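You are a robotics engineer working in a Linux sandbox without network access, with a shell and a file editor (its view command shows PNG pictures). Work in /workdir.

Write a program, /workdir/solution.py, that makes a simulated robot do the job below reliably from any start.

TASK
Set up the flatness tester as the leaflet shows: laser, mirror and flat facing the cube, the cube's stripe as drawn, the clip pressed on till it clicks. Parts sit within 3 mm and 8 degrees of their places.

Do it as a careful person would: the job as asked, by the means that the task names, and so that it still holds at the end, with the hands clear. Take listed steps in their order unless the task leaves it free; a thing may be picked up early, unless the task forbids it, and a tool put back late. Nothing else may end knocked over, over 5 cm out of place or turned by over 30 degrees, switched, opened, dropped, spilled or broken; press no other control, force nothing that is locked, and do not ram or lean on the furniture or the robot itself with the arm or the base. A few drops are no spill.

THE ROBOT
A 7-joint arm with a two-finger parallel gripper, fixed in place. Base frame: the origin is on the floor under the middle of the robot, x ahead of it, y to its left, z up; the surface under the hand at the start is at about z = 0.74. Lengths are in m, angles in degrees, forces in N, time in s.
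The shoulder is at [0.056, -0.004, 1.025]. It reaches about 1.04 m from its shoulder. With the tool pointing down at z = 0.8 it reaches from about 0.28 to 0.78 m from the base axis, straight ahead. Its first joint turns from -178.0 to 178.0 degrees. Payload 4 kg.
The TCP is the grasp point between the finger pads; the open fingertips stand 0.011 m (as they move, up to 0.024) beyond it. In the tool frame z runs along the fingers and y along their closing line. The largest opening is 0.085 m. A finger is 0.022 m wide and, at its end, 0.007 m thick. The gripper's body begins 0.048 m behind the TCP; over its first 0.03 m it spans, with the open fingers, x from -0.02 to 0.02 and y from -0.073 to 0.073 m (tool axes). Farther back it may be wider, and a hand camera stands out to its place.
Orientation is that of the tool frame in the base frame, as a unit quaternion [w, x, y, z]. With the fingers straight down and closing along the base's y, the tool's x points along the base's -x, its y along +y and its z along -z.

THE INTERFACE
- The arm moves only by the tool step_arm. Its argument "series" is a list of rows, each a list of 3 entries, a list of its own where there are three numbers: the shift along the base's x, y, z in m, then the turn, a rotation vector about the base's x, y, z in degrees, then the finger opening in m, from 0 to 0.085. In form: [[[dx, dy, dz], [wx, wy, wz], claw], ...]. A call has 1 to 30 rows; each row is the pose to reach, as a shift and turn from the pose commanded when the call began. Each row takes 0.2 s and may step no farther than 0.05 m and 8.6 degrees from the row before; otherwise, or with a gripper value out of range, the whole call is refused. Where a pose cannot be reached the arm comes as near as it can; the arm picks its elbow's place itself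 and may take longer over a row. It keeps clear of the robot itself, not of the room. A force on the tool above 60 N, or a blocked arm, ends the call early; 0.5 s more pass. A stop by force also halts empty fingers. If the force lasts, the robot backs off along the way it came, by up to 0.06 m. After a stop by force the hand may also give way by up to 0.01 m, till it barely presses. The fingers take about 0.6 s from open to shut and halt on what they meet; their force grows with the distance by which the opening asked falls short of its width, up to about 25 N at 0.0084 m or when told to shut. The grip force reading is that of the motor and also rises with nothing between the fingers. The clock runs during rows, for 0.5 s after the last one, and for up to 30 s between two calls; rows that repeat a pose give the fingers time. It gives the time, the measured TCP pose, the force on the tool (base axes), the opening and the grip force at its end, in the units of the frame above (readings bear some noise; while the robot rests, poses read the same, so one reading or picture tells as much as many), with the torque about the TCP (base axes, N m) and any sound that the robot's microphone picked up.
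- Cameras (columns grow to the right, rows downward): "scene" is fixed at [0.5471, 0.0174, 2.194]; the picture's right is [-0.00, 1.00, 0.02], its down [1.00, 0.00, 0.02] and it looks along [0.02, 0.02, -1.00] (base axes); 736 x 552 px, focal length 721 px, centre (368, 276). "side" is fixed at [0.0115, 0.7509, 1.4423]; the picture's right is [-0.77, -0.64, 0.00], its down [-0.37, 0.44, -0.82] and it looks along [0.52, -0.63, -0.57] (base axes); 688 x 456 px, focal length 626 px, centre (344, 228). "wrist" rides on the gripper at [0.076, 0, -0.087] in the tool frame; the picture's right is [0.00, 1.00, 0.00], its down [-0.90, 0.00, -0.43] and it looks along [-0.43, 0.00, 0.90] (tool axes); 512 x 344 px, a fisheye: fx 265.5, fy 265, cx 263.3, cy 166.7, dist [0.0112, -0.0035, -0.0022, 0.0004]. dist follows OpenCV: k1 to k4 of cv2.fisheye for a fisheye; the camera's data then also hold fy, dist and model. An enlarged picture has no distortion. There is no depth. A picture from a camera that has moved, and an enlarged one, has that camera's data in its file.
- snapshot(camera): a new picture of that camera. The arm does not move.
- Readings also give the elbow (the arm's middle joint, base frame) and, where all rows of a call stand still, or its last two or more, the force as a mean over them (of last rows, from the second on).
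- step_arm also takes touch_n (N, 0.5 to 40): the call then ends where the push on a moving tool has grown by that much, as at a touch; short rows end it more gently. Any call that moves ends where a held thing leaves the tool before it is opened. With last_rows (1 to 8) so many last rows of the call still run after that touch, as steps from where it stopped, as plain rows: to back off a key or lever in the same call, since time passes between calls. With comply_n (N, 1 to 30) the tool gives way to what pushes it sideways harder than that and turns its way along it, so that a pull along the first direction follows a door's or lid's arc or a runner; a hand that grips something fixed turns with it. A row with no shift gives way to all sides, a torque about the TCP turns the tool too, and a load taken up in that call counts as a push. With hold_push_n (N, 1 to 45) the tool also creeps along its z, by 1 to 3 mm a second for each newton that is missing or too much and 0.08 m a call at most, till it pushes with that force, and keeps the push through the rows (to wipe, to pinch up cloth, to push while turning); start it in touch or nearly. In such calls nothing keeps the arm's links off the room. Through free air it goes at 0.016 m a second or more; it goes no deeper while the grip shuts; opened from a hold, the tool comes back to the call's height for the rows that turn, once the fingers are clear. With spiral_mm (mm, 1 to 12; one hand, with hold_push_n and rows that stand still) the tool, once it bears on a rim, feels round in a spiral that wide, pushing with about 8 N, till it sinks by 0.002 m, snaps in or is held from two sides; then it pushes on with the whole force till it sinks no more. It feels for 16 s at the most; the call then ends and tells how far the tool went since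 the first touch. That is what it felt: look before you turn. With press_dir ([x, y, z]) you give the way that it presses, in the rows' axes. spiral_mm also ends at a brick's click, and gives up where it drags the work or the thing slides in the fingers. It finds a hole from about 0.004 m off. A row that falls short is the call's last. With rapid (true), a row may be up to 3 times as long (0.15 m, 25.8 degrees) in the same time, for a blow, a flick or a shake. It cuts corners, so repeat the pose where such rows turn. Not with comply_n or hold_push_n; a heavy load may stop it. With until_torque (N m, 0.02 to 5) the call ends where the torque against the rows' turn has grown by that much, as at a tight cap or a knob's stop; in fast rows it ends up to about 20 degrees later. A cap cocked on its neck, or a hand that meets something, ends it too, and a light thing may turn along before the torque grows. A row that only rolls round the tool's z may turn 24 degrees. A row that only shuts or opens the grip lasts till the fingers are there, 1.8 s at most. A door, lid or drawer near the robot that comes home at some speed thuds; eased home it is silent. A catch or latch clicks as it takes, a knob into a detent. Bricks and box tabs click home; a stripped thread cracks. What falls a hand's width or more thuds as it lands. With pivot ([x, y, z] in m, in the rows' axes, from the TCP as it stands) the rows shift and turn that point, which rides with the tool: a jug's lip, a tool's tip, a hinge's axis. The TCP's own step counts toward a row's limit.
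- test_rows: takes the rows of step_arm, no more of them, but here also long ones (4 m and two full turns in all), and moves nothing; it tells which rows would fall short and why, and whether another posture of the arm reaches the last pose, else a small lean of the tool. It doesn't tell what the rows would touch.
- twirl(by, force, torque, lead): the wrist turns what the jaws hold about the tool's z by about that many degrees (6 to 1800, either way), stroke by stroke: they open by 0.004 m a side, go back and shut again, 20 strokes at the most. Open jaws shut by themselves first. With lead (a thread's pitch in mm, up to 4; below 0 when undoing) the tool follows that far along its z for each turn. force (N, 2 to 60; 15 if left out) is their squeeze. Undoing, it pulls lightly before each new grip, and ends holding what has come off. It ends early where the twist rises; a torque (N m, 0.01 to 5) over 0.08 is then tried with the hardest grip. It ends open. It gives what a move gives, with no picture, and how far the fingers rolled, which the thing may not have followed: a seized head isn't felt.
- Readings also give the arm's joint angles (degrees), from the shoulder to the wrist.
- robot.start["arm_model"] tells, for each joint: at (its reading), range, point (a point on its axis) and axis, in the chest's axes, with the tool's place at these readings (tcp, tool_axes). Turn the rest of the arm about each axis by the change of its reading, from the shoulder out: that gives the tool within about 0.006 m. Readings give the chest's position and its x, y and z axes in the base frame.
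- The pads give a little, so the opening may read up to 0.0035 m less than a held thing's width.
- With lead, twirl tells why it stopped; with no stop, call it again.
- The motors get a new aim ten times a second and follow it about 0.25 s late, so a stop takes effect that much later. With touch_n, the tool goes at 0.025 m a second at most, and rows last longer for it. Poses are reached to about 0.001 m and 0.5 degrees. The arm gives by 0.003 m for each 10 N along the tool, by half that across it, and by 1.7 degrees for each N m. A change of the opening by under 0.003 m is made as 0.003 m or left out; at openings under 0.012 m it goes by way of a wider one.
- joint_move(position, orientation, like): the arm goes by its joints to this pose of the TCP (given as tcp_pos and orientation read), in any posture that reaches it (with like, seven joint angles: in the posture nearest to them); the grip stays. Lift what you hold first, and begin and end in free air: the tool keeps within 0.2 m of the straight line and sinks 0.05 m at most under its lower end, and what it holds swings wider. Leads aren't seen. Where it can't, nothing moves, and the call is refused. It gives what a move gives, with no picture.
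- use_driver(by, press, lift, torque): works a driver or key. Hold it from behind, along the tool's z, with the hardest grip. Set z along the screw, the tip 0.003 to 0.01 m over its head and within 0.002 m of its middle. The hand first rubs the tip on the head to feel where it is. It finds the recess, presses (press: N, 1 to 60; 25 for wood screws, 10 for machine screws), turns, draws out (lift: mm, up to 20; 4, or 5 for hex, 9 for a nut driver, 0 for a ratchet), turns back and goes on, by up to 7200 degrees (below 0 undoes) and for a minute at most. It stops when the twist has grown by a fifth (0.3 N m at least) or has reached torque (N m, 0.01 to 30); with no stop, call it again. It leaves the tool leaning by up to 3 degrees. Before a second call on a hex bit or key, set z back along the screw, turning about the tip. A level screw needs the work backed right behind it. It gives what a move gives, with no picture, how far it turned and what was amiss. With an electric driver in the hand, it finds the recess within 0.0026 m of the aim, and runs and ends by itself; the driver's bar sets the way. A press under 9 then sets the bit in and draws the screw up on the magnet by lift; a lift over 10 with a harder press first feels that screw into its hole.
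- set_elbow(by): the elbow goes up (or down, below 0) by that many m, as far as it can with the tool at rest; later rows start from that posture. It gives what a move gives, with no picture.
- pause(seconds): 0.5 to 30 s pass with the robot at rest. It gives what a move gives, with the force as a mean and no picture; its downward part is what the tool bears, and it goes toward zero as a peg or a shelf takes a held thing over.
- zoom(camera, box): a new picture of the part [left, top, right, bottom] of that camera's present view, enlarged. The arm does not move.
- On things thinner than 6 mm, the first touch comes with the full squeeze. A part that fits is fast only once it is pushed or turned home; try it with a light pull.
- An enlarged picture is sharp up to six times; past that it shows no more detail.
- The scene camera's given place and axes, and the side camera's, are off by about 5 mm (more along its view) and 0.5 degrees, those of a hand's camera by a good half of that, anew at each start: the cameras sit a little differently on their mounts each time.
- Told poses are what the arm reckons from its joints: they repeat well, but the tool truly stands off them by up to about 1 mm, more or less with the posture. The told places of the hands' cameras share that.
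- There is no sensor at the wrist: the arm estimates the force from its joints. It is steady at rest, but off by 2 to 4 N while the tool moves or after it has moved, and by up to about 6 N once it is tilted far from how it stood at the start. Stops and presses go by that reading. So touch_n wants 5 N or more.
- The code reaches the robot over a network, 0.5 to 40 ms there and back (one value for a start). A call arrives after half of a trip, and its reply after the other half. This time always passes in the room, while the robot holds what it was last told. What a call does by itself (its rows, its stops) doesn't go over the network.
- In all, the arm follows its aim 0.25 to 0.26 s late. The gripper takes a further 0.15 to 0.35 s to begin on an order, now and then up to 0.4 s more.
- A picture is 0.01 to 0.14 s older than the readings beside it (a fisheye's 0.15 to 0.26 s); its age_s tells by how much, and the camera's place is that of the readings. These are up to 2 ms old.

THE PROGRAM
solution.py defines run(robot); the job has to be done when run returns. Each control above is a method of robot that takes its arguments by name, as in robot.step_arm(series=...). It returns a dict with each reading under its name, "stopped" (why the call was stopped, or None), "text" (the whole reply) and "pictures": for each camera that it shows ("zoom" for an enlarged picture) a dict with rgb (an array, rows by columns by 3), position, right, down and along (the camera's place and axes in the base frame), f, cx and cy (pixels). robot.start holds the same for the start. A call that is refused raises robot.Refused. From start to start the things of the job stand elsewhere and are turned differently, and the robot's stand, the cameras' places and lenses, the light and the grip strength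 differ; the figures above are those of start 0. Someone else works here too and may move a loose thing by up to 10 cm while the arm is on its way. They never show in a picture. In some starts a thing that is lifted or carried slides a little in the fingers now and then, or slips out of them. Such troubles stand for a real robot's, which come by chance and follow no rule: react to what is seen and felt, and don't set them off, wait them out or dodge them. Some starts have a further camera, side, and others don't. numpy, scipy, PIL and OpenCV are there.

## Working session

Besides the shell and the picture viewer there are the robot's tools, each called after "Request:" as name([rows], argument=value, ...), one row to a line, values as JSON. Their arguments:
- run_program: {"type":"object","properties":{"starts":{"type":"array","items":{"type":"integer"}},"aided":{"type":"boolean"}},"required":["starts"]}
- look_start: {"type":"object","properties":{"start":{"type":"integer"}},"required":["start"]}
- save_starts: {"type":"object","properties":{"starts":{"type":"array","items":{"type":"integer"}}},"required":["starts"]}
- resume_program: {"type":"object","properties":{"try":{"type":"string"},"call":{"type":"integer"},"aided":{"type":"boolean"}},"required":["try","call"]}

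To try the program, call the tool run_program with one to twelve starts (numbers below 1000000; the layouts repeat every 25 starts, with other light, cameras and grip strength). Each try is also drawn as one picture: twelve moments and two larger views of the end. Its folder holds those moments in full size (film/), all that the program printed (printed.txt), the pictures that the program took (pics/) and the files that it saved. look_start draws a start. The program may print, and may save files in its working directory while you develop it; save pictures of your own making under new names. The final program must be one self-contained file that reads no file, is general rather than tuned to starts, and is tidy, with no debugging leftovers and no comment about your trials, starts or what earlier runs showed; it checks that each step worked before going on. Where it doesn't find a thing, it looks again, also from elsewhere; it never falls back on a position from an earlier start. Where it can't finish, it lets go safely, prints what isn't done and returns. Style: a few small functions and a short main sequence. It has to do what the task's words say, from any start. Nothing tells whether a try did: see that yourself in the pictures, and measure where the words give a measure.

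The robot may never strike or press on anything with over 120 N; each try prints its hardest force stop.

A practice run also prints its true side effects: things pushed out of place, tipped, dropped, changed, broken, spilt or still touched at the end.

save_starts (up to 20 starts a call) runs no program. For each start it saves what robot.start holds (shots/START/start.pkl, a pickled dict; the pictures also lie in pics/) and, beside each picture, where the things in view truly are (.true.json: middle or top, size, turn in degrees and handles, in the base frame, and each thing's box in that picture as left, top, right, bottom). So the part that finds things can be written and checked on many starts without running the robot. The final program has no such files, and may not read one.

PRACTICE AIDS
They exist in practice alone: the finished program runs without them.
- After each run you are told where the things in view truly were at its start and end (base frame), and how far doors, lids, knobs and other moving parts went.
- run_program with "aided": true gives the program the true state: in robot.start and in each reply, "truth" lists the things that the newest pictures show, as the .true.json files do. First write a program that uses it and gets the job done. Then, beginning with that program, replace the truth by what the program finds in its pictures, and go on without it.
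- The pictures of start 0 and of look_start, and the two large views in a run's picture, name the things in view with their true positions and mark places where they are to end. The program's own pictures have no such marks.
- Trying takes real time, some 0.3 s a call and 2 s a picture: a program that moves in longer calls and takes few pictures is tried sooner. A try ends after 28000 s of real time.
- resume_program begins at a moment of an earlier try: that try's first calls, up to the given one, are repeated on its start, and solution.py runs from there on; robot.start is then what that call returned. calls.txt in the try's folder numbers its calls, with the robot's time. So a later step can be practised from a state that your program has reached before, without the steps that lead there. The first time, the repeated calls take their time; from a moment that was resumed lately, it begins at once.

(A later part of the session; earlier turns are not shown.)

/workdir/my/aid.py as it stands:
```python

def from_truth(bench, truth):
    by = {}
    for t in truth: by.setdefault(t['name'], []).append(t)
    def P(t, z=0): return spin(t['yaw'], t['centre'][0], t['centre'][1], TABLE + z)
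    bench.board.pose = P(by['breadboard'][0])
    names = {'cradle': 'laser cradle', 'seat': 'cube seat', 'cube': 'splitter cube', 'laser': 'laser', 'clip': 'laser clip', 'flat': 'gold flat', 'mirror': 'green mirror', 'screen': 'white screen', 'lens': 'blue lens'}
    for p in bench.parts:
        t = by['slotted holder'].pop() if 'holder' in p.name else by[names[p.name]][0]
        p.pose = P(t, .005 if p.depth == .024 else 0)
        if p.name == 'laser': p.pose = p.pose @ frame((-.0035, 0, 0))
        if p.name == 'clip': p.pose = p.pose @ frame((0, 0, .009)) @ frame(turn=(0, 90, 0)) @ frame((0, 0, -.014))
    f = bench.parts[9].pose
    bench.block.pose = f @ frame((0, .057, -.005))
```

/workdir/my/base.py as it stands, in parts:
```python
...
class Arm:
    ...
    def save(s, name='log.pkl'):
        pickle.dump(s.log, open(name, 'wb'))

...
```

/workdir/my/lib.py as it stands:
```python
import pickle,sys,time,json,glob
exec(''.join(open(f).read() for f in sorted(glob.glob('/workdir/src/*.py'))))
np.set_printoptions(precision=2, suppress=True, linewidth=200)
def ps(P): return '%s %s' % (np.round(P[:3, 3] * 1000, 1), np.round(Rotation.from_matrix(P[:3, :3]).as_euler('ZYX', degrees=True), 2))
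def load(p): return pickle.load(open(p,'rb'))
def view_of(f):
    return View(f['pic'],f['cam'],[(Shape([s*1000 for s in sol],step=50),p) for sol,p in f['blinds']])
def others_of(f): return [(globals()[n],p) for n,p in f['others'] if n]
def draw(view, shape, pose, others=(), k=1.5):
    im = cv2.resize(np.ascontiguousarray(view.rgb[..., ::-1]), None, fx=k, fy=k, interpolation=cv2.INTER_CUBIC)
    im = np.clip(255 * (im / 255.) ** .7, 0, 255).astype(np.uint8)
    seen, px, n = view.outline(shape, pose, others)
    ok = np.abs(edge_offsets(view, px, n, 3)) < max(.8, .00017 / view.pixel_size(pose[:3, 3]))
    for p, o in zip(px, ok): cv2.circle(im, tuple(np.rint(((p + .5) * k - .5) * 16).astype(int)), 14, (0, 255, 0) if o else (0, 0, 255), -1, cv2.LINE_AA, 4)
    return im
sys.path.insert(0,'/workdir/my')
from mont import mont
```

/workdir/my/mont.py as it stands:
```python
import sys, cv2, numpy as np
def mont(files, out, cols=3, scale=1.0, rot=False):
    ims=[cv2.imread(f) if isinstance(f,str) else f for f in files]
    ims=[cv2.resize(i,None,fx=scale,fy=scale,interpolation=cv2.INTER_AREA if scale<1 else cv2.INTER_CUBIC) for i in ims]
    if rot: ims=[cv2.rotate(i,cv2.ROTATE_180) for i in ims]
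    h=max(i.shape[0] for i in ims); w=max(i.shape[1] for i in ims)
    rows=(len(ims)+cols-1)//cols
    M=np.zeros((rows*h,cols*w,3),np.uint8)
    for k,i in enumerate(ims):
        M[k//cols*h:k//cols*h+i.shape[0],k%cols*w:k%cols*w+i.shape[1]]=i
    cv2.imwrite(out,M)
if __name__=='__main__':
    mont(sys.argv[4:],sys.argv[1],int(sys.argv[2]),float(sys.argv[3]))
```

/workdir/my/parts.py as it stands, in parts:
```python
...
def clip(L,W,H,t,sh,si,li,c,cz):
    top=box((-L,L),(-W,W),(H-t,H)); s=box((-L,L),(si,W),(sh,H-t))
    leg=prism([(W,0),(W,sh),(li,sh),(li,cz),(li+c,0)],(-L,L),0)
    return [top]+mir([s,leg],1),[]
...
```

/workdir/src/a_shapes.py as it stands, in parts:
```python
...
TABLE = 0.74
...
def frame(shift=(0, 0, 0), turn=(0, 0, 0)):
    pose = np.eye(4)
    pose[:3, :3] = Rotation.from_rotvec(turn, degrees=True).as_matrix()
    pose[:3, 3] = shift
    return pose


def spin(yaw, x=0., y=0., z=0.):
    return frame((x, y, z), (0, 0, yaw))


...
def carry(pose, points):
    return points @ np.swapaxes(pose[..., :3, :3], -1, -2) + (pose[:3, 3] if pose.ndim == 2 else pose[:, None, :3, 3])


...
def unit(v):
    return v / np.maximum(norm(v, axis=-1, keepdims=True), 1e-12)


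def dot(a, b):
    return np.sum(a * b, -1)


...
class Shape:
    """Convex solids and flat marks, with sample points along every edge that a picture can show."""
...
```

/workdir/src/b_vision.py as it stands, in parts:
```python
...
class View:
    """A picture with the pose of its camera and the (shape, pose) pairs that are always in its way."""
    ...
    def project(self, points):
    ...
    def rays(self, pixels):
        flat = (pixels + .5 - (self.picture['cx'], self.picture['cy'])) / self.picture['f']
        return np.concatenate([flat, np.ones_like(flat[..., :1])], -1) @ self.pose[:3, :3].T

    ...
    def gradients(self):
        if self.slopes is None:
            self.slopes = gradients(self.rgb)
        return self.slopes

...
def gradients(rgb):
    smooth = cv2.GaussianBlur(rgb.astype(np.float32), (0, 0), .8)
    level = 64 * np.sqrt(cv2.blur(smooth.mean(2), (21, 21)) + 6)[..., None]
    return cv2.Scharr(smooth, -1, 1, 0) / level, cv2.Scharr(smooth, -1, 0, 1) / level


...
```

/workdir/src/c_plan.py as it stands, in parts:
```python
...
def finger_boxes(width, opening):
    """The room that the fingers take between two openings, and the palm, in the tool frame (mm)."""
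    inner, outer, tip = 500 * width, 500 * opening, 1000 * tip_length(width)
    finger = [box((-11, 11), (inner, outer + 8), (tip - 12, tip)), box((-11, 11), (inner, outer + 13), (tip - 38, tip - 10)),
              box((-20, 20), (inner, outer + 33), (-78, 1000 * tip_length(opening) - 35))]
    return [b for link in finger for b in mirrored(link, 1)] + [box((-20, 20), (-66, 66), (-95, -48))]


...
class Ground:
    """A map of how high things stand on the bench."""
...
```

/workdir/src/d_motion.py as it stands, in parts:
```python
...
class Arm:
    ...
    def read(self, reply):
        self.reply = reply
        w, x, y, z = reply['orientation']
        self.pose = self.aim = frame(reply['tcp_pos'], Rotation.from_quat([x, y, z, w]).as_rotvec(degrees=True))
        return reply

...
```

Request:
run_program(starts=[1,2,3,4,5,6,7,8,9,10,11], aided=true)

```text
start 1: the program ran to its end; ended at 58 s after 41 calls; force stops 0; side effects: none; picture: runs/011_start1/film.png
truly, at the start (base frame, m): breadboard middle [0.676, -0.031, 0.752], turned -92.0 degrees; slotted holder middle [0.367, -0.133, 0.757], turned 31.0 degrees; gold flat middle [0.554, -0.244, 0.768], turned -88.0 degrees; slotted holder middle [0.736, -0.242, 0.757], turned 70.0 degrees; blue lens middle [0.592, -0.243, 0.768], turned -88.0 degrees; slotted holder middle [0.382, -0.231, 0.757], turned 102.0 degrees; white screen middle [0.63, -0.242, 0.768], turned -88.0 degrees; slotted holder middle [0.811, -0.398, 0.757], turned 53.0 degrees; green mirror middle [0.668, -0.241, 0.768], turned -88.0 degrees; cube seat middle [0.648, 0.281, 0.753], turned 125.0 degrees; splitter cube middle [0.482, 0.05, 0.752], turned -33.0 degrees; laser cradle middle [0.457, 0.28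, 0.756], turned 98.0 degrees; laser middle [0.812, 0.232, 0.752], turned -128.0 degrees; laser clip middle [0.49, 0.148, 0.749], turned -77.0 degrees; slotted block middle [0.611, -0.243, 0.749], turned -88.0 degrees; disk rest middle [0.555, -0.405, 0.752], turned 90.0 degrees
truly, at the end (base frame, m): breadboard middle [0.676, -0.031, 0.752], turned -92.0 degrees; slotted holder middle [0.367, -0.133, 0.757], turned 31.0 degrees; gold flat middle [0.554, -0.244, 0.768], turned -88.0 degrees; slotted holder middle [0.736, -0.242, 0.757], turned 70.0 degrees; blue lens middle [0.592, -0.243, 0.768], turned -88.0 degrees; slotted holder middle [0.382, -0.231, 0.757], turned 102.0 degrees; white screen middle [0.63, -0.242, 0.768], turned -88.0 degrees; slotted holder middle [0.811, -0.398, 0.757], turned 53.0 degrees; green mirror middle [0.668, -0.241, 0.768], turned -88.0 degrees; cube seat middle [0.648, 0.281, 0.753], turned 125.0 degrees; splitter cube middle [0.482, 0.05, 0.752], turned -33.0 degrees; laser cradle middle [0.457, 0.28, 0.756], turned 98.0 degrees; laser middle [0.812, 0.232, 0.752], turned -128.0 degrees; laser clip middle [0.49, 0.148, 0.749], turned -77.0 degrees; slotted block middle [0.611, -0.243, 0.749], turned -88.0 degrees; leaflet middle [0.9, -0.075, 0.873], turned -88.0 degrees
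fix [ 72.5  -1.6 -77.8] [ 89.9   0.4 -25.6] board [676.  -31.5 739.2] [-92.1   0.    0. ] [np.float64(0.97), np.float64(0.96), np.float64(0.88), np.float64(0.96), np.float64(0.95), np.float64(0.97)]

start 2: the program ran to its end; ended at 57 s after 41 calls; force stops 0; side effects: none; picture: runs/011_start2/film.png
truly, at the start (base frame, m): breadboard middle [0.735, 0.033, 0.752], turned -90.0 degrees; slotted holder middle [0.658, -0.234, 0.757], turned 100.0 degrees; gold flat middle [0.669, -0.149, 0.768], turned -96.0 degrees; slotted holder middle [0.548, -0.043, 0.757], turned -82.0 degrees; blue lens middle [0.706, -0.153, 0.768], turned -96.0 degrees; slotted holder middle [0.614, -0.155, 0.757], turned 66.0 degrees; white screen middle [0.744, -0.157, 0.768], turned -96.0 degrees; slotted holder middle [0.772, -0.285, 0.757], turned 93.0 degrees; green mirror middle [0.782, -0.161, 0.768], turned -96.0 degrees; cube seat middle [0.476, 0.161, 0.753], turned -74.0 degrees; splitter cube middle [0.661, 0.211, 0.752], turned 82.0 degrees; laser cradle middle [0.757, 0.343, 0.756], turned 161.0 degrees; laser middle [0.564, 0.334, 0.752], turned 121.0 degrees; laser clip middle [0.538, 0.028, 0.749], turned 120.0 degrees
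truly, at the end (base frame, m): breadboard middle [0.735, 0.033, 0.752], turned -90.0 degrees; slotted holder middle [0.658, -0.234, 0.757], turned 100.0 degrees; gold flat middle [0.669, -0.149, 0.768], turned -96.0 degrees; slotted holder middle [0.548, -0.043, 0.757], turned -82.0 degrees; blue lens middle [0.706, -0.153, 0.768], turned -96.0 degrees; slotted holder middle [0.614, -0.155, 0.757], turned 66.0 degrees; white screen middle [0.744, -0.157, 0.768], turned -96.0 degrees; slotted holder middle [0.772, -0.285, 0.757], turned 93.0 degrees; green mirror middle [0.782, -0.161, 0.768], turned -96.0 degrees; cube seat middle [0.476, 0.161, 0.753], turned -74.0 degrees; splitter cube middle [0.661, 0.211, 0.752], turned 82.0 degrees; laser cradle middle [0.757, 0.343, 0.756], turned 161.0 degrees; laser middle [0.564, 0.334, 0.752], turned 121.0 degrees; laser clip middle [0.538, 0.028, 0.749], turned 120.0 degrees; slotted block middle [0.725, -0.155, 0.749], turned -96.0 degrees; leaflet middle [0.969, -0.003, 0.873], turned -89.0 degrees
fix [ 74.7   2.9 -83. ] [ 90.4  -0.2 -25.5] board [735.8  31.1 739.5] [-90.3   0.    0. ] [np.float64(0.97), np.float64(0.96), np.float64(0.87), np.float64(0.93), np.float64(0.94), np.float64(0.97)]

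start 3: the program ran to its end; ended at 58 s after 41 calls; force stops 0; side effects: none; picture: runs/011_start3/film.png
truly, at the start (base frame, m): breadboard middle [0.682, 0.102, 0.752], turned -88.0 degrees; slotted holder middle [0.507, 0.087, 0.757], turned -102.0 degrees; gold flat middle [0.623, -0.113, 0.768], turned -87.0 degrees; slotted holder middle [0.497, -0.159, 0.757], turned -155.0 degrees; blue lens middle [0.661, -0.111, 0.768], turned -87.0 degrees; slotted holder middle [0.555, -0.228, 0.757], turned 167.0 degrees; white screen middle [0.699, -0.109, 0.768], turned -87.0 degrees; slotted holder middle [0.768, -0.188, 0.757], turned 151.0 degrees; green mirror middle [0.737, -0.107, 0.768], turned -87.0 degrees; cube seat middle [0.592, 0.455, 0.753], turned 89.0 degrees; splitter cube middle [0.503, 0.358, 0.752], turned 74.0 degrees; laser cradle middle [0.444, 0.051, 0.756], turned 109.0 degrees; laser middle [0.766, 0.389, 0.752], turned 169.0 degrees; laser clip middle [0.764, 0.326, 0.749], turned 125.0 degrees; slotted block middle [0.68, -0.11, 0.749], turned -87.0 degrees; disk rest middle [0.555, -0.305, 0.752], turned 90.0 degrees
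truly, at the end (base frame, m): breadboard middle [0.682, 0.102, 0.752], turned -88.0 degrees; slotted holder middle [0.507, 0.087, 0.757], turned -102.0 degrees; gold flat middle [0.623, -0.113, 0.768], turned -87.0 degrees; slotted holder middle [0.497, -0.159, 0.757], turned -155.0 degrees; blue lens middle [0.661, -0.111, 0.768], turned -87.0 degrees; slotted holder middle [0.555, -0.228, 0.757], turned 167.0 degrees; white screen middle [0.699, -0.109, 0.768], turned -87.0 degrees; slotted holder middle [0.768, -0.188, 0.757], turned 151.0 degrees; green mirror middle [0.737, -0.107, 0.768], turned -87.0 degrees; cube seat middle [0.592, 0.455, 0.753], turned 89.0 degrees; splitter cube middle [0.503, 0.358, 0.752], turned 74.0 degrees; laser cradle middle [0.444, 0.051, 0.756], turned 109.0 degrees; laser middle [0.766, 0.389, 0.752], turned 169.0 degrees; laser clip middle [0.764, 0.326, 0.749], turned 125.0 degrees; slotted block middle [0.68, -0.11, 0.749], turned -87.0 degrees; leaflet middle [0.913, 0.072, 0.873], turned -88.0 degrees
fix [ 73.    2.9 -84.6] [ 90.2   0.1 -26. ] board [682.2 101.2 740.2] [-87.4   0.    0. ] [np.float64(0.97), np.float64(0.96), np.float64(0.89), np.float64(0.97), np.float64(0.95), np.float64(0.96)]

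start 4: the program ran to its end; ended at 58 s after 41 calls; force stops 0; side effects: none; picture: runs/011_start4/film.png
truly, at the start (base frame, m): breadboard middle [0.509, 0.029, 0.752], turned 174.0 degrees; slotted holder middle [0.782, -0.211, 0.757], turned 46.0 degrees; gold flat middle [0.573, -0.129, 0.768], turned -97.0 degrees; slotted holder middle [0.436, -0.138, 0.757], turned 22.0 degrees; blue lens middle [0.611, -0.133, 0.768], turned -97.0 degrees; slotted holder middle [0.735, 0.088, 0.757], turned 81.0 degrees; white screen middle [0.649, -0.138, 0.768], turned -97.0 degrees; slotted holder middle [0.735, -0.032, 0.757], turned -125.0 degrees; green mirror middle [0.686, -0.142, 0.768], turned -97.0 degrees; cube seat middle [0.41, 0.214, 0.753], turned 110.0 degrees; splitter cube middle [0.759, 0.185, 0.752], turned 67.0 degrees; laser cradle middle [0.68, 0.182, 0.756], turned -126.0 degrees; laser middle [0.609, 0.272, 0.752], turned 108.0 degrees; laser clip middle [0.808, 0.353, 0.749], turned 121.0 degrees; blue plug middle [0.483, 0.413, 0.747], turned 0.0 degrees; green plug middle [0.436, 0.413, 0.747], turned 0.0 degrees
truly, at the end (base frame, m): breadboard middle [0.509, 0.029, 0.752], turned 174.0 degrees; slotted holder middle [0.782, -0.211, 0.757], turned 46.0 degrees; gold flat middle [0.573, -0.129, 0.768], turned -97.0 degrees; slotted holder middle [0.436, -0.138, 0.757], turned 22.0 degrees; blue lens middle [0.611, -0.133, 0.768], turned -97.0 degrees; slotted holder middle [0.735, 0.088, 0.757], turned 81.0 degrees; white screen middle [0.649, -0.138, 0.768], turned -97.0 degrees; slotted holder middle [0.735, -0.032, 0.757], turned -125.0 degrees; green mirror middle [0.686, -0.142, 0.768], turned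 -97.0 degrees; cube seat middle [0.41, 0.214, 0.753], turned 110.0 degrees; splitter cube middle [0.759, 0.185, 0.752], turned 67.0 degrees; laser cradle middle [0.68, 0.182, 0.756], turned -126.0 degrees; laser middle [0.609, 0.272, 0.752], turned 108.0 degrees; laser clip middle [0.808, 0.353, 0.749], turned 121.0 degrees; slotted block middle [0.63, -0.136, 0.749], turned -97.0 degrees; disk rest middle [0.555, -0.355, 0.752], turned 90.0 degrees
fix [ 74.7  -2.7 -88.6] [ 90.1   0.  -25.2] board [508.4  27.9 740.2] [173.5   0.    0. ] [np.float64(0.89), np.float64(0.88), np.float64(0.92), np.float64(0.91), np.float64(0.96), np.float64(0.87)]

start 5: the program ran to its end; ended at 57 s after 41 calls; force stops 0; side effects: none; picture: runs/011_start5/film.png
truly, at the start (base frame, m): breadboard middle [0.589, 0.223, 0.752], turned -87.0 degrees; slotted holder middle [0.729, 0.059, 0.757], turned 115.0 degrees; gold flat middle [0.563, 0.033, 0.768], turned -88.0 degrees; slotted holder middle [0.769, -0.039, 0.757], turned 6.0 degrees; blue lens middle [0.601, 0.034, 0.768], turned -88.0 degrees; slotted holder middle [0.567, -0.085, 0.757], turned 137.0 degrees; white screen middle [0.639, 0.036, 0.768], turned -88.0 degrees; slotted holder middle [0.817, -0.099, 0.757], turned -11.0 degrees; green mirror middle [0.677, 0.037, 0.768], turned -88.0 degrees; cube seat middle [0.447, 0.471, 0.753], turned -100.0 degrees; splitter cube middle [0.367, 0.524, 0.752], turned 169.0 degrees; laser cradle middle [0.688, 0.578, 0.756], turned -167.0 degrees; laser middle [0.605, 0.46, 0.752], turned 1.0 degrees; laser clip middle [0.434, 0.253, 0.749], turned -111.0 degrees; disk rest middle [0.505, -0.21, 0.752], turned 90.0 degrees; disk rest middle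 [0.505, -0.155, 0.752], turned 90.0 degrees
truly, at the end (base frame, m): breadboard middle [0.589, 0.223, 0.752], turned -87.0 degrees; slotted holder middle [0.729, 0.059, 0.757], turned 115.0 degrees; gold flat middle [0.563, 0.033, 0.768], turned -88.0 degrees; slotted holder middle [0.769, -0.039, 0.757], turned 6.0 degrees; blue lens middle [0.601, 0.034, 0.768], turned -88.0 degrees; slotted holder middle [0.567, -0.085, 0.757], turned 137.0 degrees; white screen middle [0.639, 0.036, 0.768], turned -88.0 degrees; slotted holder middle [0.817, -0.099, 0.757], turned -11.0 degrees; green mirror middle [0.677, 0.037, 0.768], turned -88.0 degrees; cube seat middle [0.447, 0.471, 0.753], turned -100.0 degrees; splitter cube middle [0.367, 0.524, 0.752], turned 169.0 degrees; laser cradle middle [0.688, 0.578, 0.756], turned -167.0 degrees; laser middle [0.605, 0.46, 0.752], turned 1.0 degrees; laser clip middle [0.434, 0.253, 0.749], turned -111.0 degrees; slotted block middle [0.62, 0.035, 0.749], turned -88.0 degrees; leaflet middle [0.869, 0.235, 0.873], turned -90.0 degrees
fix [ 80.1   0.6 -90.6] [ 90.    0.1 -25.5] board [589.1 222.7 740.4] [-86.7   0.    0. ] [np.float64(0.97), np.float64(0.97), np.float64(0.85), np.float64(0.97), np.float64(0.96), np.float64(0.98)]

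start 6: the program ran to its end; ended at 60 s after 41 calls; force stops 0; side effects: none; picture: runs/011_start6/film.png
truly, at the start (base frame, m): breadboard middle [0.719, -0.027, 0.752], turned -93.0 degrees; slotted holder middle [0.885, -0.224, 0.757], turned -48.0 degrees; gold flat middle [0.62, -0.231, 0.768], turned -88.0 degrees; slotted holder middle [0.646, -0.33, 0.757], turned 180.0 degrees; blue lens middle [0.658, -0.229, 0.768], turned -88.0 degrees; slotted holder middle [0.783, -0.299, 0.757], turned 21.0 degrees; white screen middle [0.696, -0.228, 0.768], turned -88.0 degrees; slotted holder middle [0.449, -0.207, 0.757], turned 80.0 degrees; green mirror middle [0.734, -0.227, 0.768], turned -88.0 degrees; cube seat middle [0.773, 0.186, 0.753], turned -134.0 degrees; splitter cube middle [0.566, 0.057, 0.752], turned 114.0 degrees; laser cradle middle [0.49, -0.08, 0.756], turned 57.0 degrees; laser middle [0.562, 0.254, 0.752], turned 90.0 degrees; laser clip middle [0.557, 0.169, 0.749], turned 124.0 degrees; disk rest middle [0.605, -0.405, 0.752], turned 90.0 degrees; disk rest middle [0.605, -0.46, 0.752], turned 90.0 degrees
truly, at the end (base frame, m): breadboard middle [0.719, -0.027, 0.752], turned -93.0 degrees; slotted holder middle [0.885, -0.224, 0.757], turned -48.0 degrees; gold flat middle [0.62, -0.231, 0.768], turned -88.0 degrees; slotted holder middle [0.646, -0.33, 0.757], turned 180.0 degrees; blue lens middle [0.658, -0.229, 0.768], turned -88.0 degrees; slotted holder middle [0.783, -0.299, 0.757], turned 21.0 degrees; white screen middle [0.696, -0.228, 0.768], turned -88.0 degrees; slotted holder middle [0.449, -0.207, 0.757], turned 80.0 degrees; green mirror middle [0.734, -0.227, 0.768], turned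 -88.0 degrees; cube seat middle [0.773, 0.186, 0.753], turned -134.0 degrees; splitter cube middle [0.566, 0.057, 0.752], turned 114.0 degrees; laser cradle middle [0.49, -0.08, 0.756], turned 57.0 degrees; laser middle [0.562, 0.254, 0.752], turned 90.0 degrees; laser clip middle [0.557, 0.169, 0.749], turned 124.0 degrees; slotted block middle [0.677, -0.229, 0.749], turned -88.0 degrees; disk rest middle [0.605, -0.405, 0.752], turned 90.0 degrees
fix [ 75.4   1.5 -86.3] [ 90.2  -0.1 -25.3] board [719.1 -26.8 739.6] [-92.8   0.    0. ] [np.float64(0.97), np.float64(0.95), np.float64(0.88), np.float64(0.97), np.float64(0.95), np.float64(0.97)]

start 7: the program ran to its end; ended at 58 s after 41 calls; force stops 0; side effects: none; picture: runs/011_start7/film.png
truly, at the start (base frame, m): breadboard middle [0.627, 0.152, 0.752], turned -92.0 degrees; slotted holder middle [0.69, -0.116, 0.757], turned 38.0 degrees; gold flat middle [0.496, -0.041, 0.768], turned -110.0 degrees; slotted holder middle [0.829, -0.085, 0.757], turned 142.0 degrees; blue lens middle [0.532, -0.053, 0.768], turned -110.0 degrees; slotted holder middle [0.369, -0.043, 0.757], turned -179.0 degrees; white screen middle [0.568, -0.066, 0.768], turned -110.0 degrees; slotted holder middle [0.432, 0.068, 0.757], turned 119.0 degrees; green mirror middle [0.604, -0.079, 0.768], turned -110.0 degrees; cube seat middle [0.676, 0.462, 0.753], turned -176.0 degrees; splitter cube middle [0.447, 0.436, 0.752], turned -138.0 degrees; laser cradle middle [0.471, 0.365, 0.756], turned -34.0 degrees; laser middle [0.587, 0.42, 0.752], turned 145.0 degrees; laser clip middle [0.437, 0.16, 0.749], turned -70.0 degrees; disk rest middle [0.505, -0.255, 0.752], turned 90.0 degrees; disk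 rest middle [0.505, -0.31, 0.752], turned 90.0 degrees
truly, at the end (base frame, m): breadboard middle [0.627, 0.152, 0.752], turned -92.0 degrees; slotted holder middle [0.69, -0.116, 0.757], turned 38.0 degrees; gold flat middle [0.496, -0.041, 0.768], turned -110.0 degrees; slotted holder middle [0.829, -0.085, 0.757], turned 142.0 degrees; blue lens middle [0.532, -0.053, 0.768], turned -110.0 degrees; slotted holder middle [0.369, -0.043, 0.757], turned -179.0 degrees; white screen middle [0.568, -0.066, 0.768], turned -110.0 degrees; slotted holder middle [0.432, 0.068, 0.757], turned 119.0 degrees; green mirror middle [0.604, -0.079, 0.768], turned -110.0 degrees; cube seat middle [0.676, 0.462, 0.753], turned -176.0 degrees; splitter cube middle [0.447, 0.436, 0.752], turned -138.0 degrees; laser cradle middle [0.471, 0.365, 0.756], turned -34.0 degrees; laser middle [0.587, 0.42, 0.752], turned 145.0 degrees; laser clip middle [0.437, 0.16, 0.749], turned -70.0 degrees; slotted block middle [0.55, -0.06, 0.749], turned -110.0 degrees; leaflet middle [0.856, 0.169, 0.873], turned -93.0 degrees
fix [ 77.5   2.7 -85. ] [ 89.9   0.  -25.7] board [627.  152.2 740.6] [-91.9   0.    0. ] [np.float64(0.97), np.float64(0.97), np.float64(0.96), np.float64(0.96), np.float64(0.97), np.float64(0.98)]

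start 8: the program ran to its end; ended at 60 s after 41 calls; force stops 0; side effects: none; picture: runs/011_start8/film.png
truly, at the start (base frame, m): breadboard middle [0.638, 0.08, 0.752], turned -94.0 degrees; slotted holder middle [0.482, -0.148, 0.757], turned 12.0 degrees; gold flat middle [0.551, -0.171, 0.768], turned -79.0 degrees; slotted holder middle [0.462, 0.071, 0.757], turned 143.0 degrees; blue lens middle [0.588, -0.164, 0.768], turned -79.0 degrees; slotted holder middle [0.785, -0.015, 0.757], turned 68.0 degrees; white screen middle [0.626, -0.156, 0.768], turned -79.0 degrees; slotted holder middle [0.779, 0.14, 0.757], turned 83.0 degrees; green mirror middle [0.663, -0.149, 0.768], turned -79.0 degrees; cube seat middle [0.41, 0.215, 0.753], turned 150.0 degrees; splitter cube middle [0.506, 0.353, 0.752], turned 133.0 degrees; laser cradle middle [0.596, 0.334, 0.756], turned -52.0 degrees; laser middle [0.746, 0.377, 0.752], turned 65.0 degrees; laser clip middle [0.565, 0.403, 0.749], turned -103.0 degrees; black plug middle [0.342, 0.463, 0.747], turned 0.0 degrees; yellow plug middle [0.295, 0.463, 0.747], turned 0.0 degrees
truly, at the end (base frame, m): breadboard middle [0.638, 0.08, 0.752], turned -94.0 degrees; slotted holder middle [0.482, -0.148, 0.757], turned 12.0 degrees; gold flat middle [0.551, -0.171, 0.768], turned -79.0 degrees; slotted holder middle [0.462, 0.071, 0.757], turned 143.0 degrees; blue lens middle [0.588, -0.164, 0.768], turned -79.0 degrees; slotted holder middle [0.785, -0.015, 0.757], turned 68.0 degrees; white screen middle [0.626, -0.156, 0.768], turned -79.0 degrees; slotted holder middle [0.779, 0.14, 0.757], turned 83.0 degrees; green mirror middle [0.663, -0.149, 0.768], turned -79.0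 degrees; cube seat middle [0.41, 0.215, 0.753], turned 150.0 degrees; splitter cube middle [0.506, 0.353, 0.752], turned 133.0 degrees; laser cradle middle [0.596, 0.334, 0.756], turned -52.0 degrees; laser middle [0.746, 0.377, 0.752], turned 65.0 degrees; laser clip middle [0.565, 0.403, 0.749], turned -103.0 degrees; slotted block middle [0.607, -0.16, 0.749], turned -79.0 degrees; leaflet middle [0.919, 0.085, 0.873], turned -90.0 degrees
fix [ 74.9  -0.6 -84.8] [ 90.   -0.  -25.5] board [637.7  80.7 739.3] [-93.8   0.    0. ] [np.float64(0.97), np.float64(0.97), np.float64(0.88), np.float64(0.97), np.float64(0.96), np.float64(0.97)]

start 9: the program ran to its end; ended at 61 s after 41 calls; force stops 0; side effects: none; picture: runs/011_start9/film.png
truly, at the start (base frame, m): breadboard middle [0.618, 0.093, 0.752], turned -99.0 degrees; slotted holder middle [0.414, 0.086, 0.757], turned 83.0 degrees; gold flat middle [0.559, -0.123, 0.768], turned -79.0 degrees; slotted holder middle [0.83, -0.221, 0.757], turned -75.0 degrees; blue lens middle [0.596, -0.116, 0.768], turned -79.0 degrees; slotted holder middle [0.341, -0.068, 0.757], turned 157.0 degrees; white screen middle [0.634, -0.109, 0.768], turned -79.0 degrees; slotted holder middle [0.796, -0.121, 0.757], turned 136.0 degrees; green mirror middle [0.671, -0.102, 0.768], turned -79.0 degrees; cube seat middle [0.507, 0.354, 0.753], turned -83.0 degrees; splitter cube middle [0.686, 0.368, 0.752], turned -112.0 degrees; laser cradle middle [0.441, 0.165, 0.756], turned 93.0 degrees; laser middle [0.615, 0.334, 0.752], turned -13.0 degrees; laser clip middle [0.337, 0.294, 0.749], turned 58.0 degrees; slotted block middle [0.615, -0.113, 0.749], turned -79.0 degrees
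truly, at the end (base frame, m): breadboard middle [0.618, 0.093, 0.752], turned -99.0 degrees; slotted holder middle [0.414, 0.086, 0.757], turned 83.0 degrees; gold flat middle [0.559, -0.123, 0.768], turned -79.0 degrees; slotted holder middle [0.83, -0.221, 0.757], turned -75.0 degrees; blue lens middle [0.596, -0.116, 0.768], turned -79.0 degrees; slotted holder middle [0.341, -0.068, 0.757], turned 157.0 degrees; white screen middle [0.634, -0.109, 0.768], turned -79.0 degrees; slotted holder middle [0.796, -0.121, 0.757], turned 136.0 degrees; green mirror middle [0.671, -0.102, 0.768], turned -79.0 degrees; cube seat middle [0.507, 0.354, 0.753], turned -83.0 degrees; splitter cube middle [0.686, 0.368, 0.752], turned -112.0 degrees; laser cradle middle [0.441, 0.165, 0.756], turned 93.0 degrees; laser middle [0.615, 0.334, 0.752], turned -13.0 degrees; laser clip middle [0.337, 0.294, 0.749], turned 58.0 degrees; slotted block middle [0.615, -0.113, 0.749], turned -79.0 degrees; leaflet middle [0.855, 0.15, 0.873], turned -91.0 degrees
fix [ 75.2  -1.6 -89. ] [ 90.2  -0.1 -25.8] board [617.9  92.2 738.8] [-98.8   0.    0. ] [np.float64(0.92), np.float64(0.95), np.float64(0.84), np.float64(0.91), np.float64(0.92), np.float64(0.84)]

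start 10: the program ran to its end; ended at 59 s after 41 calls; force stops 0; side effects: none; picture: runs/011_start10/film.png
truly, at the start (base frame, m): breadboard middle [0.617, 0.102, 0.752], turned -88.0 degrees; slotted holder middle [0.455, 0.073, 0.757], turned 178.0 degrees; gold flat middle [0.503, -0.136, 0.768], turned -110.0 degrees; slotted holder middle [0.394, 0.136, 0.757], turned 77.0 degrees; blue lens middle [0.538, -0.149, 0.768], turned -110.0 degrees; slotted holder middle [0.409, -0.047, 0.757], turned -143.0 degrees; white screen middle [0.574, -0.162, 0.768], turned -110.0 degrees; slotted holder middle [0.37, -0.138, 0.757], turned 70.0 degrees; green mirror middle [0.61, -0.175, 0.768], turned -110.0 degrees; cube seat middle [0.692, 0.418, 0.753], turned -123.0 degrees; splitter cube middle [0.434, 0.262, 0.752], turned 67.0 degrees; laser cradle middle [0.351, 0.231, 0.756], turned 136.0 degrees; laser middle [0.618, 0.322, 0.752], turned -97.0 degrees; laser clip middle [0.758, 0.316, 0.749], turned -11.0 degrees; slotted block middle [0.556, -0.155, 0.749], turned -110.0 degrees; leaflet middle [0.857, 0.02, 0.873], turned -92.0 degrees
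truly, at the end (base frame, m): breadboard middle [0.617, 0.102, 0.752], turned -88.0 degrees; slotted holder middle [0.455, 0.073, 0.757], turned 178.0 degrees; gold flat middle [0.503, -0.136, 0.768], turned -110.0 degrees; slotted holder middle [0.394, 0.136, 0.757], turned 77.0 degrees; blue lens middle [0.538, -0.149, 0.768], turned -110.0 degrees; slotted holder middle [0.409, -0.047, 0.757], turned -143.0 degrees; white screen middle [0.574, -0.162, 0.768], turned -110.0 degrees; slotted holder middle [0.37, -0.138, 0.757], turned 70.0 degrees; green mirror middle [0.61, -0.175, 0.768], turned -110.0 degrees; cube seat middle [0.692, 0.418, 0.753], turned -123.0 degrees; splitter cube middle [0.434, 0.262, 0.752], turned 67.0 degrees; laser cradle middle [0.351, 0.231, 0.756], turned 136.0 degrees; laser middle [0.618, 0.322, 0.752], turned -97.0 degrees; laser clip middle [0.758, 0.316, 0.749], turned -11.0 degrees; leaflet middle [0.857, 0.02, 0.873], turned -92.0 degrees; slotted block middle [0.556, -0.155, 0.749], turned -110.0 degrees
fix [ 76.5   1.3 -85.9] [ 90.2   0.2 -25.5] board [617.1 101.3 739.7] [-87.8   0.    0. ] [np.float64(0.88), np.float64(0.91), np.float64(0.66), np.float64(0.87), np.float64(0.84), np.float64(0.85)]

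start 11: the program ran to its end; ended at 57 s after 41 calls; force stops 0; side effects: none; picture: runs/011_start11/film.png
truly, at the start (base frame, m): breadboard middle [0.699, 0.142, 0.752], turned -88.0 degrees; slotted holder middle [0.533, -0.037, 0.757], turned -80.0 degrees; gold flat middle [0.65, -0.097, 0.768], turned -87.0 degrees; slotted holder middle [0.823, -0.226, 0.757], turned -74.0 degrees; blue lens middle [0.688, -0.096, 0.768], turned -87.0 degrees; slotted holder middle [0.388, -0.219, 0.757], turned -59.0 degrees; white screen middle [0.726, -0.094, 0.768], turned -87.0 degrees; slotted holder middle [0.47, -0.089, 0.757], turned 14.0 degrees; green mirror middle [0.764, -0.092, 0.768], turned -87.0 degrees; cube seat middle [0.48, 0.284, 0.753], turned -4.0 degrees; splitter cube middle [0.798, 0.389, 0.752], turned -114.0 degrees; laser cradle middle [0.559, 0.523, 0.756], turned 32.0 degrees; laser middle [0.428, 0.178, 0.752], turned -151.0 degrees; laser clip middle [0.528, 0.19, 0.749], turned -48.0 degrees
truly, at the end (base frame, m): breadboard middle [0.699, 0.142, 0.752], turned -88.0 degrees; slotted holder middle [0.533, -0.037, 0.757], turned -80.0 degrees; gold flat middle [0.65, -0.097, 0.768], turned -87.0 degrees; slotted holder middle [0.823, -0.226, 0.757], turned -74.0 degrees; blue lens middle [0.688, -0.096, 0.768], turned -87.0 degrees; slotted holder middle [0.388, -0.219, 0.757], turned -59.0 degrees; white screen middle [0.726, -0.094, 0.768], turned -87.0 degrees; slotted holder middle [0.47, -0.089, 0.757], turned 14.0 degrees; green mirror middle [0.764, -0.092, 0.768], turned -87.0 degrees; cube seat middle [0.48, 0.284, 0.753], turned -4.0 degrees; splitter cube middle [0.798, 0.389, 0.752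], turned -114.0 degrees; laser cradle middle [0.559, 0.523, 0.756], turned 32.0 degrees; laser middle [0.428, 0.178, 0.752], turned -151.0 degrees; laser clip middle [0.528, 0.19, 0.749], turned -48.0 degrees; slotted block middle [0.707, -0.095, 0.749], turned -87.0 degrees; leaflet middle [0.916, 0.126, 0.873], turned -91.0 degrees
fix [ 75.6  -0.2 -89.5] [ 90.4  -0.3 -25.9] board [698.  140.8 738.6] [-88.3   0.    0. ] [np.float64(0.93), np.float64(0.97), np.float64(0.83), np.float64(0.96), np.float64(0.96), np.float64(0.97)]
```

```bash
cd /workdir; cat >> my/lib.py <<'E'
def survey_of(st, told=False):
    s=load(f'/workdir/runs/011_start{st}/survey.pkl'); sh=Shape(finger_boxes(.085,.085),step=50)
    return s,[View(d['pic'],d['tool']@s['told' if told else 'mount'],[(sh,d['tool'])]) for d in s['views']]
exec(open('/workdir/my/aid.py').read())
def hm_image(H,top=.12):
    im=cv2.applyColorMap(np.clip((H-TABLE)/top*255,0,255).astype(np.uint8),cv2.COLORMAP_TURBO); return im
E
cat > src/f_survey.py <<'E'


# ---------------------------------------------------------------- the survey

def overhead(view, pixel):
    """A view's edges as if seen straight down from its eye, `pixel` metres a pixel on the table,
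    and where they are valid."""
    n, pose = 2 * int(.45 / pixel), frame(view.eye, (180, 0, 0)) @ spin(-90) 
    level = View({'rgb': None, 'f': (view.eye[2] - TABLE) / pixel, 'cx': n / 2, 'cy': n / 2}, pose)
    source = view.project(view.eye + level.rays(np.dstack(np.mgrid[:n, :n][::-1]))).astype(np.float32)
    free = np.pad(np.ones(np.array(view.rgb.shape[:2]) - 8, np.uint8), 4)
    for shape, at in view.blinds:
        for solid in shape.solids:
            cv2.fillConvexPoly(free, cv2.convexHull(view.project(carry(at, solid)).astype(np.int32)), 0)
    valid = cv2.remap(cv2.erode(free, np.ones((7, 7))), source, None, cv2.INTER_NEAREST).astype(np.float32)
    slopes = np.dstack(gradients(cv2.remap(view.rgb, source, None, cv2.INTER_LINEAR)))
    slopes *= (valid / np.sqrt(dot(slopes, slopes) + .12 ** 2))[..., None]
    return np.dstack([slopes, dot(slopes, slopes), valid])


def relief(views):
    """The heights of the edges on the bench: where the views, laid over each other at a height, agree."""
    pixel, levels = .0015, TABLE + np.r_[np.arange(-.004, .08, .004), np.arange(.08, .27, .003)]
    layers, scores = [overhead(view, pixel) for view in views], []
    for z in levels:
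        total = np.zeros(Ground.SIZE + (8,), np.float32)
        for view, layer in zip(views, layers):
            size = pixel * (view.eye[2] - z) / (view.eye[2] - TABLE)
            middle = (view.eye[:2] - Ground.ORIGIN) / Ground.CELL
            half = len(layer) / 2 * size / Ground.CELL
            low, high = np.clip([middle - half, middle + half], 0, Ground.SIZE).astype(int)
            start = (low - middle) * Ground.CELL / size + len(layer) / 2 - .5
            move = np.c_[np.eye(2) * Ground.CELL / size, start[::-1]]
            total[low[0]:high[0], low[1]:high[1]] += cv2.warpAffine(
                layer, move, (high - low)[::-1], flags=cv2.INTER_LINEAR | cv2.WARP_INVERSE_MAP)
        power, count = total[..., 6], total[..., 7]
        shared = (np.einsum('ijk,ijk->ij', total[..., :6], total[..., :6]) - power) / np.maximum(count * (count - 1), 4)
        scores.append(cv2.GaussianBlur(shared, (0, 0), 1) * (count > 2.5))
    return levels, np.array(scores)
E
cat > my/t6.py <<'E'
exec(open('/workdir/my/lib.py').read())
ims=[]
for st in map(int,sys.argv[1:]):
    s,V=survey_of(st); t=time.time(); L,S=relief(V); print(st,ps(s['told']),time.time()-t)
    np.save(f'/tmp/S{st}.npy',S.astype(np.float16))
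    best=S.max(0); H=np.where(best>.4,L[S.argmax(0)],TABLE)
    im=hm_image(H,.2); im[best<=.4]=0
    ims+=[im[60:500,50:800],cv2.cvtColor(np.clip(best*255,0,255).astype(np.uint8),cv2.COLOR_GRAY2BGR)[60:500,50:800]]
mont(ims,'/workdir/my/m1.png',2,1.25)
E
sed -i 's/frame(view.eye, (180, 0, 0)) @ spin(-90) $/frame(view.eye, unit(np.array([1., 1, 0])) * 180)/' src/f_survey.py; python3 my/t6.py 3 8
```

```text
3 [ 74.8   1.1 -87.1] [ 89.9   -0.05 -25.46] 5.3296802043914795
8 [ 74.9   1.  -87. ] [ 90.03   0.1  -25.57] 4.967738389968872
```

View /workdir/my/m1.png

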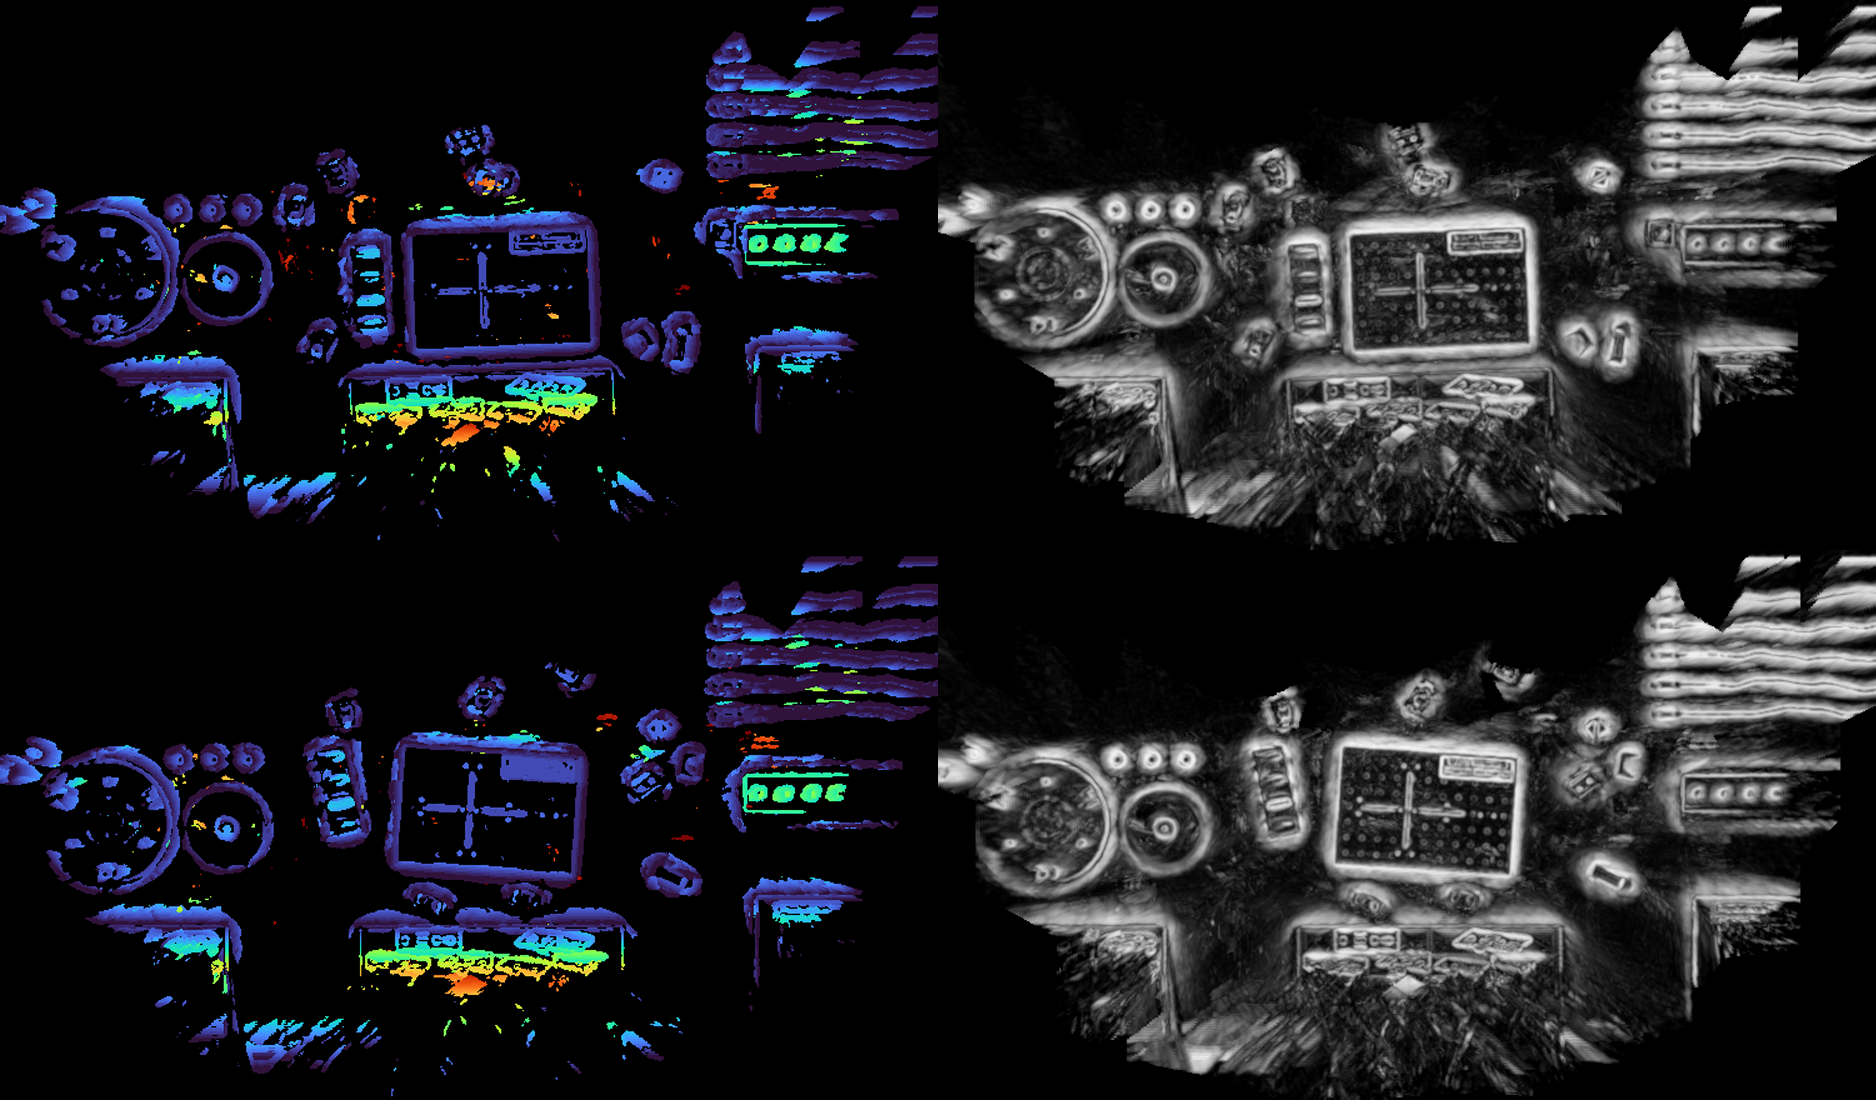

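```bash
cd /workdir; cat > src/f_survey.py <<'E'


# ---------------------------------------------------------------- the survey

class Overhead:
    """A view's sharp edges as if seen straight down from its eye, to be laid on the map at any height."""
    PIXEL, SIZE = .0015, 760

    def __init__(self, view):
        self.eye, n = view.eye, self.SIZE
        level = View({'rgb': None, 'f': (self.eye[2] - TABLE) / self.PIXEL, 'cx': n / 2, 'cy': n / 2},
                     frame(self.eye, unit(np.array([1., 1, 0])) * 180))
        source = view.project(self.eye + level.rays(np.dstack(np.mgrid[:n, :n][::-1]))).astype(np.float32)
        free = np.pad(np.ones(np.array(view.rgb.shape[:2]) - 2, np.uint8), 1)
        for shape, at in view.blinds:
            for solid in shape.solids:
                cv2.fillConvexPoly(free, cv2.convexHull(view.project(carry(at, solid)).astype(np.int32)), 0)
        valid = cv2.remap(cv2.erode(free, np.ones((7, 7))), source, None, cv2.INTER_NEAREST).astype(np.float32)
        slopes = np.dstack(gradients(cv2.remap(view.rgb, source, None, cv2.INTER_LINEAR)))
        sharp = np.maximum(norm(slopes, axis=2) - .9 * norm(cv2.GaussianBlur(slopes, (0, 0), 2.5), axis=2), 0)
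        edges = cv2.GaussianBlur(unit(slopes) * (valid * sharp / np.hypot(sharp, .08))[..., None], (0, 0), .6)
        self.layer = np.dstack([edges, dot(edges, edges), valid])

    def placing(self, z):
        """The affine map from the map's cells to the layer's pixels, for things at this height."""
        pixel = self.PIXEL * (self.eye[2] - z) / (self.eye[2] - TABLE)
        return np.c_[np.eye(2) * Ground.CELL / pixel, ((Ground.ORIGIN - self.eye[:2]) / pixel + self.SIZE / 2 - .5)[::-1]]


def edge_points(views):
    """Points on the edges of things: where the views agree best when laid over each other at a height."""
    overheads, points = [Overhead(view) for view in views], []
    for z in TABLE + np.arange(-.003, .28, .003):
        total = np.zeros(Ground.SIZE + (8,), np.float32)
        for overhead in overheads:
            total += cv2.warpAffine(overhead.layer, overhead.placing(z), Ground.SIZE[::-1], flags=cv2.INTER_LINEAR | cv2.WARP_INVERSE_MAP)
        count = total[..., 7]
        shared = np.einsum('ijk,ijk->ij', total[..., :6], total[..., :6]) - total[..., 6]
        score = cv2.GaussianBlur(shared / (count * (count - 1) + 2), (0, 0), .7) * (count > 2.5)
        cells = np.argwhere(score > .2)
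        points.append(np.c_[Ground.ORIGIN + cells * Ground.CELL, np.full(len(cells), z), score[tuple(cells.T)]])
    points = np.vstack(points)
    wins, seen = np.zeros((2, len(points)))
    for overhead in overheads:
        pixels = (points[:, :2] - overhead.eye[:2]) * (overhead.eye[2] - TABLE) / (overhead.eye[2] - points[:, 2:3])
        pixels = tuple(np.clip(pixels / Overhead.PIXEL + Overhead.SIZE / 2, 0, Overhead.SIZE - 1).astype(int).T)
        best = np.zeros((Overhead.SIZE,) * 2, np.float32)
        np.maximum.at(best, pixels, points[:, 3])
        valid = overhead.layer[pixels][:, 7]
        wins, seen = wins + valid * (points[:, 3] > .88 * cv2.dilate(best, np.ones((3, 3)))[pixels]), seen + valid
    return np.c_[points, wins, seen]
E
cat > my/t6.py <<'E'
exec(open('/workdir/my/lib.py').read())
import os
ims=[]
for st in map(int,sys.argv[2:]):
    if sys.argv[1]=='new':
        s,V=survey_of(st); t=time.time(); P=edge_points(V); print(st,len(P),time.time()-t); np.save(f'/tmp/P{st}.npy',P)
    P=np.load(f'/tmp/P{st}.npy')
    for keep in (P[:,4]>=.6*P[:,5],(P[:,4]>=.75*P[:,5])&(P[:,3]>.3)):
        Q=P[keep]; H=np.zeros(Ground.SIZE); np.maximum.at(H,tuple(Ground.cells(Q).T),Q[:,2])
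        im=hm_image(H,.2); im[H==0]=0; ims.append(im[60:500,50:800])
mont(ims,'/workdir/my/m1.png',2,1.25)
E
python3 my/t6.py new 3 8
```

```text
3 157143 10.427488803863525
8 164760 9.545554161071777
```

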